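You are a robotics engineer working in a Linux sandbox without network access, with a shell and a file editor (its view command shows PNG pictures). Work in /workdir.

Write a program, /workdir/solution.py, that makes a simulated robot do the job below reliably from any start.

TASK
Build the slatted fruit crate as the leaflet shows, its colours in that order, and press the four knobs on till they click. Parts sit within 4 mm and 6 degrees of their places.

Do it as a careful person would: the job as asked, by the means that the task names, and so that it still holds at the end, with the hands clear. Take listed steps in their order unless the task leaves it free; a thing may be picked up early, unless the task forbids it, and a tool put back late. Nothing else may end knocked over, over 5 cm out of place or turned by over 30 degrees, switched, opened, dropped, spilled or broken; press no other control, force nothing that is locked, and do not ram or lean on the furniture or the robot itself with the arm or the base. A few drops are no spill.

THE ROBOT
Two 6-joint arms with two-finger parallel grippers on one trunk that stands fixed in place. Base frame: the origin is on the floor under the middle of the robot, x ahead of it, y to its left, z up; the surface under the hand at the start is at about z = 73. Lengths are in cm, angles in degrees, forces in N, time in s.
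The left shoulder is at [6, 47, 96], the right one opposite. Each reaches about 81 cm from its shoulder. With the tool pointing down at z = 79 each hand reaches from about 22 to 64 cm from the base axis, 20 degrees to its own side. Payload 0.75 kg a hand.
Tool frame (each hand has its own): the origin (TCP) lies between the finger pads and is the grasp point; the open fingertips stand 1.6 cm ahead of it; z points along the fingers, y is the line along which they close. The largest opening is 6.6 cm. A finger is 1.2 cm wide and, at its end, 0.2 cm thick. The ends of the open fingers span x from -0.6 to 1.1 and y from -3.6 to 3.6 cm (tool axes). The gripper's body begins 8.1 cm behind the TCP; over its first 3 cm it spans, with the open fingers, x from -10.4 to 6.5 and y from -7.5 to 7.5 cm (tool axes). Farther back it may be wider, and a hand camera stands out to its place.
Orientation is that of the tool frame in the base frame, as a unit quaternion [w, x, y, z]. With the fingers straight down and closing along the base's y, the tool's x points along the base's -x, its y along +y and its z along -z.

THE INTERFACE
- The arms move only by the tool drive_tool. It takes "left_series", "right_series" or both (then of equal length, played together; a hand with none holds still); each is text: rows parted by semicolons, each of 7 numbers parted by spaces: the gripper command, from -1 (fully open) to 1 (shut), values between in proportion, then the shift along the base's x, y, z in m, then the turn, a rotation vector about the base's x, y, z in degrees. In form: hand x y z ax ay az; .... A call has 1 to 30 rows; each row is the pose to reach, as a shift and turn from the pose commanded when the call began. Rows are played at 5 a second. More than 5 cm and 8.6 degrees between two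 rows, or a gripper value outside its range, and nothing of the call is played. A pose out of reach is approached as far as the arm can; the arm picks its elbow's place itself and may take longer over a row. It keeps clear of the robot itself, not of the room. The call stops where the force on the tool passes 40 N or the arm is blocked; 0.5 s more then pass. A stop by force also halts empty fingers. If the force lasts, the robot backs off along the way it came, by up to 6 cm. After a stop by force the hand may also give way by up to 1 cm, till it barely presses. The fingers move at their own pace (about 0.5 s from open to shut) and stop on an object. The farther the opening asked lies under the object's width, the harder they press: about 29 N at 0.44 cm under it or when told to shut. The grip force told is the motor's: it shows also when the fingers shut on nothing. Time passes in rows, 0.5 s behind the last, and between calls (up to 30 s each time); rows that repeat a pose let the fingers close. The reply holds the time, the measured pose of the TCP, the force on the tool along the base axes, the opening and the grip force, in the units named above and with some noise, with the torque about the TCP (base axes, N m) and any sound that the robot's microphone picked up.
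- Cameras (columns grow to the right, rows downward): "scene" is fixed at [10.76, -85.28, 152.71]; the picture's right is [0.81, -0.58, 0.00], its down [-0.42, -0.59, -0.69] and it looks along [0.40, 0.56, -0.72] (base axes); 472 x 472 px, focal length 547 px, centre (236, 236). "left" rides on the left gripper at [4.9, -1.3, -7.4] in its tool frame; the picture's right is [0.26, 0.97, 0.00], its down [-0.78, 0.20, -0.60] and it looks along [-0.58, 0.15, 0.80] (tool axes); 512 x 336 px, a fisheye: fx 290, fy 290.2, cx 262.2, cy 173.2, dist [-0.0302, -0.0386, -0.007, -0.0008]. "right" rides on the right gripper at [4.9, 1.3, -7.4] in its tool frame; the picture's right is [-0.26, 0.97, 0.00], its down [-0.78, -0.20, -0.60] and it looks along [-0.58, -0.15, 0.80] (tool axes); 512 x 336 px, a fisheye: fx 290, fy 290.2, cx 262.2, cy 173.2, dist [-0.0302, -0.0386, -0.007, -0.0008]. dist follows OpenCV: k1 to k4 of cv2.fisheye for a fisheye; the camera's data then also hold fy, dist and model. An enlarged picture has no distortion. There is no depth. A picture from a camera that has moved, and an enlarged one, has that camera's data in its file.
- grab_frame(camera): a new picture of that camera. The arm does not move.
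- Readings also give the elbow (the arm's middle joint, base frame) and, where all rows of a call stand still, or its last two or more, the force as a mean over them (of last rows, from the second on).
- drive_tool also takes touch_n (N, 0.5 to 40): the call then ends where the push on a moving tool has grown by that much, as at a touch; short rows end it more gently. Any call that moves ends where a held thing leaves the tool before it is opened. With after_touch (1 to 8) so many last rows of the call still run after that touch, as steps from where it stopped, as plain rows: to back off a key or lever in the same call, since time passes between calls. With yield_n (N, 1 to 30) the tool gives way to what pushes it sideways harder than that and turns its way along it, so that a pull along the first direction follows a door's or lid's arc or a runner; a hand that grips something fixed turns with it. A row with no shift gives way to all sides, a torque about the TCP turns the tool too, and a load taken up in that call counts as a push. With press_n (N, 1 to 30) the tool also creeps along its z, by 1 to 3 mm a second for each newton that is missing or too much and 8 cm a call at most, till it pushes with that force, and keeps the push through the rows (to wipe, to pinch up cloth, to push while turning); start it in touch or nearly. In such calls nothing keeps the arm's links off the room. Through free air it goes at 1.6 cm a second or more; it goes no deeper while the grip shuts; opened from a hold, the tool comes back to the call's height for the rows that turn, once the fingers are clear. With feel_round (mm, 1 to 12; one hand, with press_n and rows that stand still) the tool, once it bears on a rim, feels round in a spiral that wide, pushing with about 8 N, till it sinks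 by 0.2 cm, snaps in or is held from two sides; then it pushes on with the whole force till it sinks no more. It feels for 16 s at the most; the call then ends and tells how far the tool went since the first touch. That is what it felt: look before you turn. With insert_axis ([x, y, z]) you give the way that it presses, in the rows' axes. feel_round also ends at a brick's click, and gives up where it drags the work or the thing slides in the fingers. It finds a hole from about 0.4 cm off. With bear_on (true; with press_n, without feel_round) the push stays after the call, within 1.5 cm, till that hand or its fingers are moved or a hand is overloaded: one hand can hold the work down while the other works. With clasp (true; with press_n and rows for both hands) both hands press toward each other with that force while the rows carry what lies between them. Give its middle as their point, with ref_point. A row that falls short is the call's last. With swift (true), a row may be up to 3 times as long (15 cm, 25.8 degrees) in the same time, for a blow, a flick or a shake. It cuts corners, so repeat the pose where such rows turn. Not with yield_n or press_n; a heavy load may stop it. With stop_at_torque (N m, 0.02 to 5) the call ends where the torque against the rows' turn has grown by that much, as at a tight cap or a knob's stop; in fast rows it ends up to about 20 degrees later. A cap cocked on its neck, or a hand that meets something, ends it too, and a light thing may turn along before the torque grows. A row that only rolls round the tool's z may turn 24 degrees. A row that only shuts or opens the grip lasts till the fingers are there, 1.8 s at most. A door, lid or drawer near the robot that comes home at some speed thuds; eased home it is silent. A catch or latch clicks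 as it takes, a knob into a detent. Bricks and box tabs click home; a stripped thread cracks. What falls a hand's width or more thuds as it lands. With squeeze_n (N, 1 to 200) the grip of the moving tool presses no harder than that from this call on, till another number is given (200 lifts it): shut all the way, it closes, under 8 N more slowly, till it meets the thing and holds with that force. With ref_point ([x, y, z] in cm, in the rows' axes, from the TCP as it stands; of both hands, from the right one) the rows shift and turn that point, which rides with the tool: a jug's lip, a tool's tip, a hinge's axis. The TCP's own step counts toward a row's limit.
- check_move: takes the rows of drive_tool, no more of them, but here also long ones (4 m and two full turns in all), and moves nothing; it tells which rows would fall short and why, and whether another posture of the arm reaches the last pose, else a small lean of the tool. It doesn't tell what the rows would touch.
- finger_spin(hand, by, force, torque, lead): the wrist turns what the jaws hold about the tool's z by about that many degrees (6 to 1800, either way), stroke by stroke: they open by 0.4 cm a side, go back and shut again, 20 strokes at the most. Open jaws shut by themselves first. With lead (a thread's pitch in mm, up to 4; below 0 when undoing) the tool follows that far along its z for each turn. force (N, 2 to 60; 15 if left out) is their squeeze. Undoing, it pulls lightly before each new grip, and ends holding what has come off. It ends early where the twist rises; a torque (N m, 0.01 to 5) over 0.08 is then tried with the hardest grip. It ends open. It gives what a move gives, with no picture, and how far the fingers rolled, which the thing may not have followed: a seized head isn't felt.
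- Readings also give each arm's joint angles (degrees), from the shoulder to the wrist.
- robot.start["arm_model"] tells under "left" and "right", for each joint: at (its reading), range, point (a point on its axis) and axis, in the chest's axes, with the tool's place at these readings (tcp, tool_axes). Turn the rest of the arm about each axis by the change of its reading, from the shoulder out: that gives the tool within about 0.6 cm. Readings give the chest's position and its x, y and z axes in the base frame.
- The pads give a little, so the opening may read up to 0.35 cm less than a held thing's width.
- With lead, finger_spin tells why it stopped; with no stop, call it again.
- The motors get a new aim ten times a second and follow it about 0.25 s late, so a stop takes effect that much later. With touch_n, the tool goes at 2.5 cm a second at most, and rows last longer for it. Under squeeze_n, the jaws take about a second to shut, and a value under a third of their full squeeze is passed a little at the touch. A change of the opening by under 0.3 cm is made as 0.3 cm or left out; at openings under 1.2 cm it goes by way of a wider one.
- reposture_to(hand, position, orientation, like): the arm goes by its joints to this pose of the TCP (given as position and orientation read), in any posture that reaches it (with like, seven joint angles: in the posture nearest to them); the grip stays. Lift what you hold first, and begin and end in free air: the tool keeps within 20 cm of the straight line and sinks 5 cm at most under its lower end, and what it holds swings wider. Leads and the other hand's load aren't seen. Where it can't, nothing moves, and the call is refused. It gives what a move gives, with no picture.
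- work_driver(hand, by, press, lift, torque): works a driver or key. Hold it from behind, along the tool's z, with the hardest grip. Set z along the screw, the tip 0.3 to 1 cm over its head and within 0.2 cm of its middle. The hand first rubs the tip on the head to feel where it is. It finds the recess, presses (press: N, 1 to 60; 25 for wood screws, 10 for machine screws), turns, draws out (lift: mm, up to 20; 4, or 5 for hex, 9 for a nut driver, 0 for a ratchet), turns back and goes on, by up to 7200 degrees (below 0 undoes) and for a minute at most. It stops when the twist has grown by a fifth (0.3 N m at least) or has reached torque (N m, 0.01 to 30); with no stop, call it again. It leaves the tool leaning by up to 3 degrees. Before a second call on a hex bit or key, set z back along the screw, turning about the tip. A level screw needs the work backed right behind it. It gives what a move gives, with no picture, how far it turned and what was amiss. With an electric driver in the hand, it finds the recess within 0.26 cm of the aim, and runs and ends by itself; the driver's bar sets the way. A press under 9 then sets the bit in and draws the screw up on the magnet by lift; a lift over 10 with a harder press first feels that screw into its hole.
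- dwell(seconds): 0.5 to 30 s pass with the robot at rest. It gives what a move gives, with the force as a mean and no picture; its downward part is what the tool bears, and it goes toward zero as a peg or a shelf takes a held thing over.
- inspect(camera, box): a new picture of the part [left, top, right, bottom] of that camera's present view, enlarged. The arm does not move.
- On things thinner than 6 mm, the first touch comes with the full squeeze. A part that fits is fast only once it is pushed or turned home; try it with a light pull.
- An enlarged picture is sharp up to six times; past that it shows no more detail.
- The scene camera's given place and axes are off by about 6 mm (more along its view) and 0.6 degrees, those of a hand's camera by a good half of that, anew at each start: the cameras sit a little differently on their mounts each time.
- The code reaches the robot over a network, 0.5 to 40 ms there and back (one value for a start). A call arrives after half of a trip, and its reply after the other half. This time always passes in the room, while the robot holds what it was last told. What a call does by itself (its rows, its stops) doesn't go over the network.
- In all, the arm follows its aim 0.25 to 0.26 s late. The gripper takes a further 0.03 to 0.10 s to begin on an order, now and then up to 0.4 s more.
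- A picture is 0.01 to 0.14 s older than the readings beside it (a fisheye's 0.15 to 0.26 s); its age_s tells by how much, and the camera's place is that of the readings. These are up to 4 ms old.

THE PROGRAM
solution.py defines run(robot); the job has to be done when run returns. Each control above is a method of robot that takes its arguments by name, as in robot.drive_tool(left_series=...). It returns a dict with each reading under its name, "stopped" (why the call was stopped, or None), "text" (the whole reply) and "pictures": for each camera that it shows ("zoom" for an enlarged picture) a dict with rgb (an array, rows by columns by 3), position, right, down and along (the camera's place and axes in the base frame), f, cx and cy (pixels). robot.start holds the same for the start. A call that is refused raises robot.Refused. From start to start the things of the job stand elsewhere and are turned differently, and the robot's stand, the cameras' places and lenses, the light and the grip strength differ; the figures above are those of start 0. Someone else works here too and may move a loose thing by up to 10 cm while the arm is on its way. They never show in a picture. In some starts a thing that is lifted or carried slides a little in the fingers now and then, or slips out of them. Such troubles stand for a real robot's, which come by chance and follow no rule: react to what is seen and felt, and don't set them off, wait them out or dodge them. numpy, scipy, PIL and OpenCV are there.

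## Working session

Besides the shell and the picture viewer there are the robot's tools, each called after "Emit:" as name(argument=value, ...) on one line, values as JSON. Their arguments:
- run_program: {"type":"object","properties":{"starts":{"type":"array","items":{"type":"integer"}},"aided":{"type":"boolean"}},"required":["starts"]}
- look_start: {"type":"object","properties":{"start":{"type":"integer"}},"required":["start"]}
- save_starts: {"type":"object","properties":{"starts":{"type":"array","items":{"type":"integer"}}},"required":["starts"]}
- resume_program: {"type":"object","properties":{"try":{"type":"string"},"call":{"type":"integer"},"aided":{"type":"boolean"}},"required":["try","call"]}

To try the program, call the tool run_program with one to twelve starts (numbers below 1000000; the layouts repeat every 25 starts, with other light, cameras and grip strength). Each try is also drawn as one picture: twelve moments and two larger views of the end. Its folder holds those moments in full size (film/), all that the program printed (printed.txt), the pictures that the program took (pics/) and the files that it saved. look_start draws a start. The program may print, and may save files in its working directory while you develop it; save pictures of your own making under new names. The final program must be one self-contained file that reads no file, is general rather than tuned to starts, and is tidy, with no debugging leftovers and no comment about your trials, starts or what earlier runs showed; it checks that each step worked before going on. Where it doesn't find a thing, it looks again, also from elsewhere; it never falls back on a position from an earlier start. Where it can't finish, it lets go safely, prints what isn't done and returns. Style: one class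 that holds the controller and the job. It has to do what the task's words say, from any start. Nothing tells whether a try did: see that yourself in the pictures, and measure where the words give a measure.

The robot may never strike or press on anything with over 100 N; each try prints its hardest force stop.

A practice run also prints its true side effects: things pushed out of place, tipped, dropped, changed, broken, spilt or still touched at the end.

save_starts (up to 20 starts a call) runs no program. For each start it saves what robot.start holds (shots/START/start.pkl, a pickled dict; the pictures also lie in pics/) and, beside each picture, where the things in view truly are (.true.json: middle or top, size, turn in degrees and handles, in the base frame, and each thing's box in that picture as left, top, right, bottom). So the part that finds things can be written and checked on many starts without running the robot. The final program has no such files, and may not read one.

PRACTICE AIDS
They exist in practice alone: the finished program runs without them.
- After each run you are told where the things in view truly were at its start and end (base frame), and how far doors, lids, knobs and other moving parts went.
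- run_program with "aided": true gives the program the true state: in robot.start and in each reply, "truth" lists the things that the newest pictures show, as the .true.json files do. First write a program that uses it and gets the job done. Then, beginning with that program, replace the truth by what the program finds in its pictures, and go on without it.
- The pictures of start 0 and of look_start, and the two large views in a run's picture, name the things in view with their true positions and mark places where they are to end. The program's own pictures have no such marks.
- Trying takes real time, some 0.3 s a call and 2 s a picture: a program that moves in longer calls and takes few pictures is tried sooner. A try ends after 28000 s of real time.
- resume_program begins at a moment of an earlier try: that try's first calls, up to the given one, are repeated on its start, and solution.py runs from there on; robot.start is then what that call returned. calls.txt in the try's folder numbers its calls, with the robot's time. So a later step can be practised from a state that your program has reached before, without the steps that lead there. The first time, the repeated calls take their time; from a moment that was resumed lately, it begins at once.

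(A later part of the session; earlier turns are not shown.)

```bash
cd /workdir; wc -l src/*.py dev/*; cat src/a_head.py src/b_arm.py src/c_move.py
```

```text
    315 src/a_head.py
     96 src/b_arm.py
     80 src/c_move.py
    440 src/d_see.py
    198 src/e_plan.py
    248 src/f_hand.py
     62 src/g_job.py
     63 src/t_motion.py
      0 dev/__pycache__
     10 dev/an1.py
     54 dev/an2.py
     32 dev/an3.py
     14 dev/an4.py
     14 dev/an5.py
     22 dev/bench.py
      5 dev/build.sh
    113 dev/cal1.py
     19 dev/cal2.py
     40 dev/cal3.py
     16 dev/cal4.py
     31 dev/col.py
     28 dev/dry.py
      6 dev/ed.py
      8 dev/fin.py
     29 dev/fv.py
     13 dev/holds.py
     73 dev/hook.py
     15 dev/hue.py
     71 dev/lib.py
      2 dev/m1.py
     15 dev/mont.py
     24 dev/off.py
     12 dev/per1.py
     11 dev/sb.py
     11 dev/show.py
     19 dev/top.py
   2209 total
"""Builds the slatted fruit crate.

Both arms and the scene camera are calibrated on the slats' holes, the table is mapped, the crate floor is drawn
within the right arm's upright reach, and that arm threads the slats on the posts and presses the knobs on.
Whatever lies too far or on its side is first laid ready. Lengths are in cm, angles in radians, poses 4 x 4."""
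import itertools
from types import SimpleNamespace as Record

import cv2
import numpy as np
from scipy.optimize import least_squares
from scipy.spatial import ConvexHull
from scipy.spatial.transform import Rotation

RAD = np.pi / 180
DOWN = np.diag([-1.0, 1.0, -1.0])
UP = np.array([0.0, 0.0, 1.0])
TABLE, MAT = 73.0, 73.9
MAT_HALF = np.array([17.75, 39.0])
POST_X, POST_Y, POST_TOP, FIRST_SEAT, THICK = 9.8, 6.8, 13.2, 2.05, 1.4
POSTS = np.array([[x, y, 0] for x in (-POST_X, POST_X) for y in (-POST_Y, POST_Y)])
HOLE = {"short": POST_Y, "long": POST_X, "handle": POST_Y, "knob": 0.0}
OPEN, REACH = 6.6, 59.3
# How far from its hole a slat is held while it is threaded: there the hand's camera sees hole and post.
CHOKE = 2.9
ON_POSTS = ("threaded", "built")
# For each joint: the range in use, the stretch at its ends that is shunned, and the slack that friction leaves.
LOW, HIGH = np.array([-100, -60, 34, -165, 15, -165]) * RAD, np.array([100, 67, 150, 165, 121, 165]) * RAD
SHUNNED = np.array([10, 10, 20, 20, 10, 20]) * RAD
SLACK = np.array([0.17, 0.8, 0.2, 0.12, 0.2, 0.12]) * RAD
TIP_CORNERS = np.array([[0.97, -3.34, 1.6], [0.97, 3.34, 1.6]])
LEAFLET = [("short", "wood"), ("long", "blue"), ("short", "wood"), ("long", "yellow"), ("short", "wood"),
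           ("long", "pink"), ("handle", "teal")]
# Hue, its half width (degrees) and least saturation in the plane of log(R/G) and log(B/G).
HUES = {"red": (-6, 14, 0.42), "pink": (27, 17, 0.33), "blue": (110, 17, 0.35), "table": (143, 19, 0.09),
        "teal": (181, 16, 0.36), "yellow": (-81, 10, 0.58), "wood": (-68, 22, 0.2)}
# Where the hands look from: x, y, z, then yaw, pitch and roll in degrees.
VIEWPOINTS = {
    "right": [(30, -30, 102, 0, 10, 0), (28, -10, 102, 0, 0, 0), (42, -12, 99, 15, -12, 0), (40, -22, 98, 85, 0, 0),
              (45, -18, 97, 165, 0, 0), (48, -42, 99, 140, 0, 0), (42, -60, 98, 75, 0, -15), (44, -52, 99, 0, -10, 0),
              (30, -52, 100, 0, 10, 0), (44, -30, 95, 0, 0, 18), (42, -34, 98, -85, 0, 0), (38, -10, 98, -85, -15, 0),
              (32, -28, 93, -20, 0, -18), (46, -38, 93, -130, 0, 0)],
    "left": [(28, 14, 102, 0, 5, 0), (40, 12, 98, -15, -12, 0), (42, 30, 98, -85, 0, 0), (47, 20, 97, -165, 0, 0),
             (38, 8, 98, 85, -15, 0), (42, 24, 95, 0, 0, 18), (32, 18, 93, 10, 0, -18), (36, 14, 99, -80, -15, 0),
             (45, 28, 94, 130, 0, 0)]}
CELL = 1 / 3
GRID = np.stack(np.meshgrid(np.arange(14, 92, CELL), np.arange(-82, 52, CELL), indexing="ij"), -1)


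class Setback(Exception):
    """A step did not work and has to be tried anew."""


def turn(vector):
    vector = np.asarray(vector, float)
    return Rotation.from_rotvec(vector.reshape(-1, 3)).as_matrix().reshape(vector.shape + (3,))


def turn_of(matrix):
    return Rotation.from_matrix(matrix.reshape(-1, 3, 3)).as_rotvec().reshape(matrix.shape[:-1])


def about(axis, angle):
    """Rotation about x, y or z (0, 1, 2) by one angle or an array of them."""
    c, s = np.cos(angle), np.sin(angle)
    i, j = (axis + 1) % 3, (axis + 2) % 3
    matrix = np.zeros(np.shape(angle) + (3, 3))
    matrix[..., axis, axis] = 1
    matrix[..., i, i], matrix[..., i, j], matrix[..., j, i], matrix[..., j, j] = c, -s, s, c
    return matrix


def frame(rotation=np.eye(3), place=(0, 0, 0)):
    pose = np.zeros(np.broadcast_shapes(np.shape(rotation)[:-2], np.shape(place)[:-1]) + (4, 4))
    pose[..., :3, :3], pose[..., :3, 3], pose[..., 3, 3] = rotation, place, 1
    return pose


def step_frame(step):
    return frame(turn(step[..., 3:]), step[..., :3])


def step_of(pose):
    return np.concatenate([pose[..., :3, 3], turn_of(pose[..., :3, :3])], -1)


def inverse(pose):
    back = np.swapaxes(pose[..., :3, :3], -1, -2)
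    return frame(back, -(back @ pose[..., :3, 3:])[..., 0])


def carry(pose, points):
    """Points given in a pose's frame, in its parent's; many poses give one set each."""
    points = np.asarray(points, float)
    place = pose[..., :3, 3] if points.ndim == 1 or pose.ndim == 2 else pose[..., None, :3, 3]
    return points @ np.swapaxes(pose[..., :3, :3], -1, -2) + place


def shifted(pose, shift):
    return frame(pose[..., :3, :3], pose[..., :3, 3] + shift)


def length(vector):
    return np.linalg.norm(vector, axis=-1)


def unit(vector):
    return vector / (length(vector)[..., None] + 1e-12)


def wrap(angle, period=2 * np.pi):
    return (angle + period / 2) % period - period / 2


def yaw_of(pose):
    return np.arctan2(pose[..., 1, 0], pose[..., 0, 0])


def combos(*choices):
    """Every combination of the choices, as one array for each of them."""
    return np.array(list(itertools.product(*choices)), float).T


def block(xs, ys, zs):
    return combos(xs, ys, zs).T


def lathe(profile, x=0.0, y=0.0):
    angle = np.arange(24) * np.pi / 12
    return np.vstack([np.c_[x + r * np.cos(angle), y + r * np.sin(angle), np.full(24, z)] for r, z in profile])


def planes_of(points):
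    """Six outward planes round a convex piece: its faces if it has eight corners, else its bounding box."""
    if len(points) != 8:
        points = block(*zip(points.min(0), points.max(0)))
    planes = []
    for face in ((0, 1, 2), (4, 5, 6), (0, 1, 4), (2, 3, 6), (0, 2, 4), (1, 3, 5)):
        a, b, c = points[list(face)]
        normal = unit(np.cross(b - a, c - a))
        normal *= np.sign(normal @ (a - points.mean(0)))
        planes.append(np.r_[normal, -normal @ a])
    return np.array(planes)


def gap(planes, points):
    """How far each point lies outside each solid at least; below zero inside it."""
    return (np.tensordot(points, planes[..., :3], (-1, -1)) + planes[..., 3]).max(-1)


def entry(planes, eye, points):
    """Where the sight line to each point enters each solid: 0 at the eye, 1 at the point, infinite if never."""
    start = planes[..., :3] @ eye + planes[..., 3]
    slope = np.tensordot(points - eye, planes[..., :3], (-1, -1)) + 1e-9
    cross = -start / slope
    near, far = np.where(slope < 0, cross, -np.inf).max(-1), np.where(slope > 0, cross, np.inf).min(-1)
    return np.where((near < far) & (far > 0), near, np.inf)


def shape_of(pieces, bores=()):
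    """A thing made of convex pieces. Its edge samples hold place, direction, both faces' normals and outside."""
    edges, owners = [], []
    for number, points in enumerate(pieces):
        hull = ConvexHull(points)
        normals = hull.equations[:, :3]
        for face, others in enumerate(hull.neighbors):
            for corner, other in enumerate(others):
                if other > face and normals[face] @ normals[other] < 0.9999:
                    a, b = points[np.delete(hull.simplices[face], corner)]
                    count = int(np.ceil(length(b - a) / 0.55))
                    edges += [(a + (b - a) * (k + 0.5) / count, unit(b - a), normals[face], normals[other],
                               normals[face] + normals[other]) for k in range(count)]
                    owners += count * [number]
    cloud = np.unique(np.round(np.array(edges)[:, 0] / 0.2), axis=0) * 0.2
    for x, z, side in bores:
        for inward in about(2, np.arange(16) * np.pi / 8)[..., 0]:
            edges.append(([x, 0, z] - 0.475 * inward, np.cross(UP, inward), side * UP, 0 * UP, inward))
            owners.append(0)
    return Record(edges=np.array(edges), owners=np.array(owners), cloud=cloud, pieces=pieces, corners=np.vstack(pieces),
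                  planes=np.array([planes_of(points) for points in pieces]))


def slat_shape(post, extras=()):
    body = block((-post - 1.1, post + 1.1), (-1.1, 1.1), (-THICK / 2, THICK / 2))
    return shape_of([body, *extras], [(end * post, side * THICK / 2, side) for end in (-1, 1) for side in (-1, 1)])


SHAPES = {
    "short": slat_shape(POST_Y),
    "long": slat_shape(POST_X),
    "handle": slat_shape(POST_Y, [block((-4.5, 4.5), (-0.7, 0.7), (2.9, 4.1)),
                                  block((-4.2, -3.0), (-0.6, 0.6), (0.7, 2.9)),
                                  block((3.0, 4.2), (-0.6, 0.6), (0.7, 2.9))]),
    "knob": shape_of([lathe([(0.88, -1.1), (1.06, -0.83), (1.15, 0.1), (0.94, 0.75), (0.48, 1.05), (0.1, 1.1)])],
                     [(0, -1.1, -1)]),
    "crate": shape_of(
        [block((-10.9, 10.9), (y - 1.1, y + 1.1), (0.6, FIRST_SEAT)) for y in (-POST_Y, POST_Y)]
        + [block((x - 1.8, x + 1.8), (-7.9, 7.9), (0, 0.6)) for x in np.linspace(-9.1, 9.1, 5)]
        + [lathe([(0.4, FIRST_SEAT), (0.4, POST_TOP - 0.5), (0.2, POST_TOP)], x, y)
           for x, y, _ in POSTS]),
}


def seats_of(layer):
    """Where the two slats of a layer belong in the crate's frame."""
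    height = FIRST_SEAT + (layer + 0.5) * THICK
    if LEAFLET[layer][0] == "long":
        return [frame(place=[0, side * POST_Y, height]) for side in (-1, 1)]
    return [frame(about(2, np.pi / 2), [side * POST_X, 0, height]) for side in (-1, 1)]


STEPS = [Record(kind=kind, colour=colour, seats=seats_of(layer)) for layer, (kind, colour) in enumerate(LEAFLET)]
STEPS.append(Record(kind="knob", colour="red", seats=frame(place=POSTS + POST_TOP * UP)))


def finger(side, opening=0.0, hollow=0.0):
    """The corners of one finger in the tool frame; toward the palm its inner face falls back by the hollow."""
    return np.array([[(0.6, 3.0)[back] * across + (0.4, 0.1)[back],
                      side * (opening / 2 + ((0, hollow), (0.25, 2.4))[out][back]), (1.6, -7.0)[back]]
                     for across in (-1, 1) for out in (0, 1) for back in (0, 1)])


def skin(corners, spacing):
    """Points all over the faces of a solid with eight corners."""
    counts = [int(length(corners[k] - corners[0]) / spacing) + 2 for k in (4, 2, 1)]
    shares = combos(*(np.linspace(0, 1, count) for count in counts)).T
    shares = shares[((shares == 0) | (shares == 1)).any(1), None]
    return np.where(block((0, 1), (0, 1), (0, 1)), shares, 1 - shares).prod(-1) @ corners


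FINGER_SKIN = np.vstack([skin(finger(side), 0.8) for side in (-1, 1)])
FINGER_SIDE = np.repeat([[0, -0.5, 0], [0, 0.5, 0]], len(FINGER_SKIN) // 2, 0)
BODY = np.array([block((-2.2, 2.2), (-7.5, 7.5), (-11.2, -7.6)), block((-3.2, 6.6), (-3.4, 3.4), (-22.0, -7.4)),
                 block((-10.6, -3.2), (-2.6, 2.6), (-15.0, -7.6))])
BODY_SKIN = np.vstack([skin(corners, 1.4) for corners in BODY])


def pinching(rotation, point, depth):
    """The tool's pose with this point between the pads, that deep behind the fingertips."""
    return frame(rotation, point - 0.42 * rotation[..., 0] - (1.6 - np.asarray(depth))[..., None] * rotation[..., 2])


def squared(hold, nominal):
    """A hold with only those changes from the nominal one that flat pads allow: a slide and a turn between them."""
    change = step_of(hold @ inverse(nominal))
    return step_frame(change * [1, 0, 1, 0, 1, 0]) @ nominal


def roll_of(pose):
    return np.arctan2(pose[..., 2, 1], pose[..., 2, 2])


def lying(pose):
    return pose[..., 2, 2] < 0.57


def knob_pose(pose):
    """A knob's pose without the turn about its bore: upright, or rolled about a level x axis."""
    x, y, z = pose[:3, 2]
    return frame(about(2, np.arctan2(x, -y)) @ about(0, np.arccos(z)) if lying(pose) else np.eye(3), pose[:3, 3])


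def cells_of(points):
    index = np.rint((points[..., :2] - GRID[0, 0]) / CELL).astype(int)
    return np.clip(index[..., 0], 0, GRID.shape[0] - 1), np.clip(index[..., 1], 0, GRID.shape[1] - 1)


def depth_in(mask):
    return CELL * cv2.distanceTransform(np.uint8(mask), cv2.DIST_L2, 5)


def spine_of(kind):
    return np.outer(np.linspace(-1, 1, 11), [HOLE[kind], 0, 0])


def bent(angle, dist):
    square = angle * angle
    return angle * (1 + square * (dist[0] + square * (dist[1] + square * (dist[2] + square * dist[3]))))


def pixels(view, points):
    local = carry(inverse(view.pose), points)
    side = length(local[..., :2]) + 1e-9
    angle = np.minimum(np.arctan2(side, local[..., 2]), 1.35)
    radius = np.tan(angle) if view.dist is None else bent(angle, view.dist)
    return local[..., :2] * (radius / side)[..., None] * view.focal + view.centre


def rays(view, spots):
    flat = (spots - view.centre) / view.focal
    table = np.linspace(0, 1.35, 400)
    angle = np.arctan(length(flat)) if view.dist is None else np.interp(length(flat), bent(table, view.dist), table)
    return np.concatenate([unit(flat) * np.sin(angle)[..., None], np.cos(angle)[..., None]], -1)


def on_level(pose, ray, height):
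    way = ray @ pose[:3, :3].T
    return pose[:3, 3] + way * ((height - pose[2, 3]) / np.minimum(way[..., 2], -1e-3))[..., None]


def gripper_black(colours):
    return (colours.max(-1) < 80) & (np.ptp(colours, axis=-1) < 20)


def likeness(colours, name, washed=0.0):
    """How much the colours look like the named one; a sheen may have washed it out, which counts that much."""
    logs = np.log(colours + 8)
    a, b = logs[..., 0] - logs[..., 1], logs[..., 2] - logs[..., 1]
    hue, width, least = HUES[name]
    off, saturation = wrap(np.arctan2(b, a) - hue * RAD) / (width * RAD), np.hypot(a, b)
    like = np.maximum(np.clip((saturation / least - 0.7) / 0.6, 0, 1), washed * np.clip((saturation - 0.04) / 0.1, 0, 1))
    like = like / (1 + off ** 6)
    return like * (1 - likeness(colours, "yellow")) if name == "wood" else like


class CrateBuilder:
    def __init__(self, robot):
        self.robot = robot
        self.now = robot.start
        self.left, self.right = self.new_arm("left"), self.new_arm("right")
        self.scene_error = np.eye(4)
        self.balance = {}
        self.parts, self.crate = [], None
        self.mat, self.table = None, None
        self.floor = np.full(GRID.shape[:2], MAT, np.float32)
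        self.reserved = np.zeros(GRID.shape[:2], bool)
        self.botched = []
        self.clicked = False

    # Arms

    def new_arm(self, hand):
        model = self.now["arm_model"][hand]
        point, tcp = np.array(model["point"]), np.array(model["tcp"])
        upper = point[3] - point[1]
        arm = Record(hand=hand, shoulder=point[1] + self.now["chest position"],
                     links=(length(upper), length(point[5] - point[3]), length(tcp - point[5])),
                     crook=np.arctan2(length(upper[:2]), upper[2]) - model["at"][1] * RAD,
                     errors=np.zeros(22), opening=OPEN, load=None, hold=None, nominal=None, source=None, parked=False,
                     aim=frame(DOWN, self.now[hand + "_position"]), way=np.zeros(6), drag=5.5)
        arm.mount = inverse(self.reading(arm)) @ self.camera_frame(self.now["pictures"][hand])
        return arm

    def reading(self, arm):
        w, x, y, z = self.now[arm.hand + "_orientation"]
        return frame(Rotation.from_quat([x, y, z, w]).as_matrix(), self.now[arm.hand + "_position"])

    @staticmethod
    def forward(arm, q):
        upper, fore, hand = arm.links
        base = about(2, q[..., 0])
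        forearm = base @ about(1, q[..., 1] + q[..., 2])
        tool = forearm @ about(2, q[..., 3]) @ about(1, q[..., 4]) @ about(2, q[..., 5])
        elbow = arm.shoulder + upper * (base @ about(1, q[..., 1] + arm.crook))[..., 2]
        return frame(tool, elbow + fore * forearm[..., 2] + hand * tool[..., 2])

    @staticmethod
    def joints(arm, pose):
        upper, fore, hand = arm.links
        wrist = pose[..., :3, 3] - hand * pose[..., :3, 2] - arm.shoulder
        bend = np.arccos(np.clip((length(wrist) ** 2 - upper ** 2 - fore ** 2) / (2 * upper * fore), -1, 1))
        swing = np.arctan2(wrist[..., 1], wrist[..., 0])
        lean = np.arctan2(length(wrist[..., :2]), wrist[..., 2])
        lean = lean - np.arctan2(fore * np.sin(bend), upper + fore * np.cos(bend))
        rest = np.swapaxes(about(2, swing) @ about(1, lean + bend), -1, -2) @ pose[..., :3, :3]
        return np.stack([swing, lean - arm.crook, bend + arm.crook, np.arctan2(rest[..., 1, 2], rest[..., 0, 2]),
                         np.arccos(np.clip(rest[..., 2, 2], -1, 1)),
                         np.arctan2(rest[..., 2, 1], -rest[..., 2, 0])], -1)

    @staticmethod
    def joint_errors(arm, q, errors):
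        """How far the joints truly are from their readings: an offset each, and sag under the arm's weight."""
        forearm = about(1, q[..., 1] + q[..., 2])
        wrist = forearm @ about(2, q[..., 3])
        tool = (wrist @ about(1, q[..., 4]))[..., 2]
        lever = np.cross(UP, tool)
        elbow = 3.7 * forearm[..., 0, 2] + 0.8 * tool[..., 0]
        loads = np.stack([0 * elbow, elbow + 6.7 * np.sin(q[..., 1] + arm.crook) - 5, elbow - 3,
                          (lever * forearm[..., 2]).sum(-1), (lever * wrist[..., 1]).sum(-1), 0 * elbow], -1)
        return errors[:6] + loads * np.r_[0, errors[18:22], 0]

    def true_tool(self, arm, q, errors=None):
        errors = arm.errors if errors is None else errors
        base = shifted(frame(turn(errors[15:18])), errors[12:15] + arm.shoulder) @ frame(place=-arm.shoulder)
        return base @ self.forward(arm, q + self.joint_errors(arm, q, errors))

    def true_joints(self, arm, pose):
        """The joint readings at which the tool truly has this pose."""
        base = shifted(frame(turn(arm.errors[15:18])), arm.errors[12:15] + arm.shoulder) @ frame(place=-arm.shoulder)
        q = self.joints(arm, inverse(base) @ pose)
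        return q - self.joint_errors(arm, q - arm.errors[:6], arm.errors)

    def angles(self, arm):
        return self.joints(arm, self.reading(arm))

    def tool(self, arm):
        return self.true_tool(arm, self.angles(arm))

    def strain(self, arm, poses):
        """Zero for easy poses, rising toward the joints' limits and infinite beyond them."""
        q = self.true_joints(arm, poses)
        room = np.minimum(q - LOW, HIGH - q) / SHUNNED
        return np.where(room.min(-1) > 0, np.clip(1 - room, 0, 1).sum(-1), np.inf)

    @staticmethod
    def raised(arm, pose, rise):
        """The pose that much higher, drawn toward the shoulder where it would be out of reach."""
        pose = shifted(pose, np.multiply.outer(rise, UP))
        wrist = pose[..., :3, 3] - arm.links[2] * pose[..., :3, 2] - arm.shoulder
        return shifted(pose, wrist * (np.minimum(1, (REACH + 0.2) / length(wrist)) - 1)[..., None])

    # Motion

    def play(self, arm, poses, **options):
        for first in range(0, len(poses), 30):
            batch = np.array(poses[first:first + 30])
            rows = np.c_[np.full(len(batch), 1 - 2 * arm.opening / OPEN), (batch[:, :3, 3] - arm.aim[:3, 3]) / 100,
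                         turn_of(batch[:, :3, :3] @ arm.aim[:3, :3].T) / RAD]
            series = ";".join(" ".join(f"{value:.5f}" for value in row) for row in rows)
            self.now = self.robot.drive_tool(**{arm.hand + "_series": series}, **options)
            arm.aim = batch[-1]
            self.clicked |= any(sound in str(self.now.get("heard")) for sound in ("snap", "click"))
            if self.now["stopped"]:
                arm.aim, arm.way = self.reading(arm), np.zeros(6)
                raise Setback(f"the {arm.hand} arm {self.now['stopped']}")

    def reached(self, arm):
        """The pose that the command would have if the tool trailed it by the joints' slack alone."""
        return self.forward(arm, self.angles(arm) + arm.way * SLACK)

    def lead(self, arm, poses, pace=1.0):
        """Takes the tool through true poses. The rows count from where it has got to, so what it trails is made up."""
        q, rows, arm.aim = self.angles(arm), [], self.reached(arm)
        command = q + arm.way * SLACK
        for goal in self.true_joints(arm, np.reshape(poses, (-1, 4, 4))):
            arm.way, q = np.where(abs(goal - q) > 0.06 * RAD, np.sign(goal - q), arm.way), goal
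            start, command = command, goal + arm.way * SLACK
            fine = self.forward(arm, np.linspace(start, command, 21))
            steps = step_of(inverse(fine[:-1]) @ fine[1:])
            count = int(20 / pace * max(length(steps[:, :3]).max() / 4.6, length(steps[:, 3:]).max() / (8.2 * RAD))) + 1
            rows += list(self.forward(arm, np.linspace(start, command, count + 1)[1:]))
        self.play(arm, rows)

    def grip(self, arm, opening, **options):
        arm.opening = opening
        self.play(arm, [arm.aim], **options)
        return self.now[arm.hand + "_opening"]

    def travel(self, arm, goal):
        """Goes to a pose by way of the lowest level that passes over everything."""
        tops, ends, routes = self.heights(2.0), (self.tool(arm), goal), []
        for level in range(78, 112, 3):
            rises = [max(0, level - pose[2, 3]) for pose in ends]
            up, down = (self.raised(arm, pose, np.linspace(0, rise, int(np.ceil(rise / 4.4)) + 1))
                        for pose, rise in zip(ends, rises))
            path = self.true_tool(arm, np.linspace(*self.true_joints(arm, np.array([up[-1], down[-1]])), 40))
            room = self.clearance(path, max(arm.opening, 2.4), tops)
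            if arm.load:
                room = np.minimum(room, self.room(carry(path @ arm.hold, SHAPES[arm.load.kind].cloud), tops) - 1.5)
            cost = np.clip(2 - room, 0, 3).sum() + 0.02 * sum(rises)
            routes.append((cost + 30 * (rises[1] > 0 and np.isinf(self.strain(arm, down[-1]))), [*up[1:], *down[::-1]]))
        arm.parked = False
        self.lead(arm, min(routes, key=lambda route: route[0])[1])

    def park(self, arm):
        if not arm.parked:
            side = np.sign(arm.shoulder[1])
            self.travel(arm, frame(about(2, -20 * side * RAD) @ DOWN, [26, 42 * side, 108]))
            arm.parked = True

    def visit(self, arm, goal, opening=None):
        self.park(self.left if arm is self.right else self.right)
        arm.opening = opening or arm.opening
        self.travel(arm, goal)

    def sink(self, arm, goal, rises, force=4.0):
        """Comes down on a pose by way of these heights over it, till it presses with that force or something clicks,
        and then eases off. Tells how high over the pose it has ended."""
        wound, height, clicked = np.zeros(3), np.inf, self.clicked
        for rise in rises:
            self.lead(arm, self.raised(arm, goal, max(rise, height - 0.3) if wound.any() else rise))
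            push, height = self.now[arm.hand + "_ft_force"][2] - arm.drag, self.tool(arm)[2, 3] - goal[2, 3]
            wound = (wound + (arm.aim - self.reached(arm))[:3, 3]) * (push > 1.5)
            if push > force or self.clicked != clicked:
                break
        if wound.any():
            self.play(arm, shifted(arm.aim, np.outer((1 / 3, 2 / 3, 1), -wound)))
        return height

    def lift(self, arm, *rises, pace=1.0):
        self.lead(arm, self.raised(arm, self.tool(arm), np.array(rises)), pace)wc: dev/__pycache__: Is a directory
```

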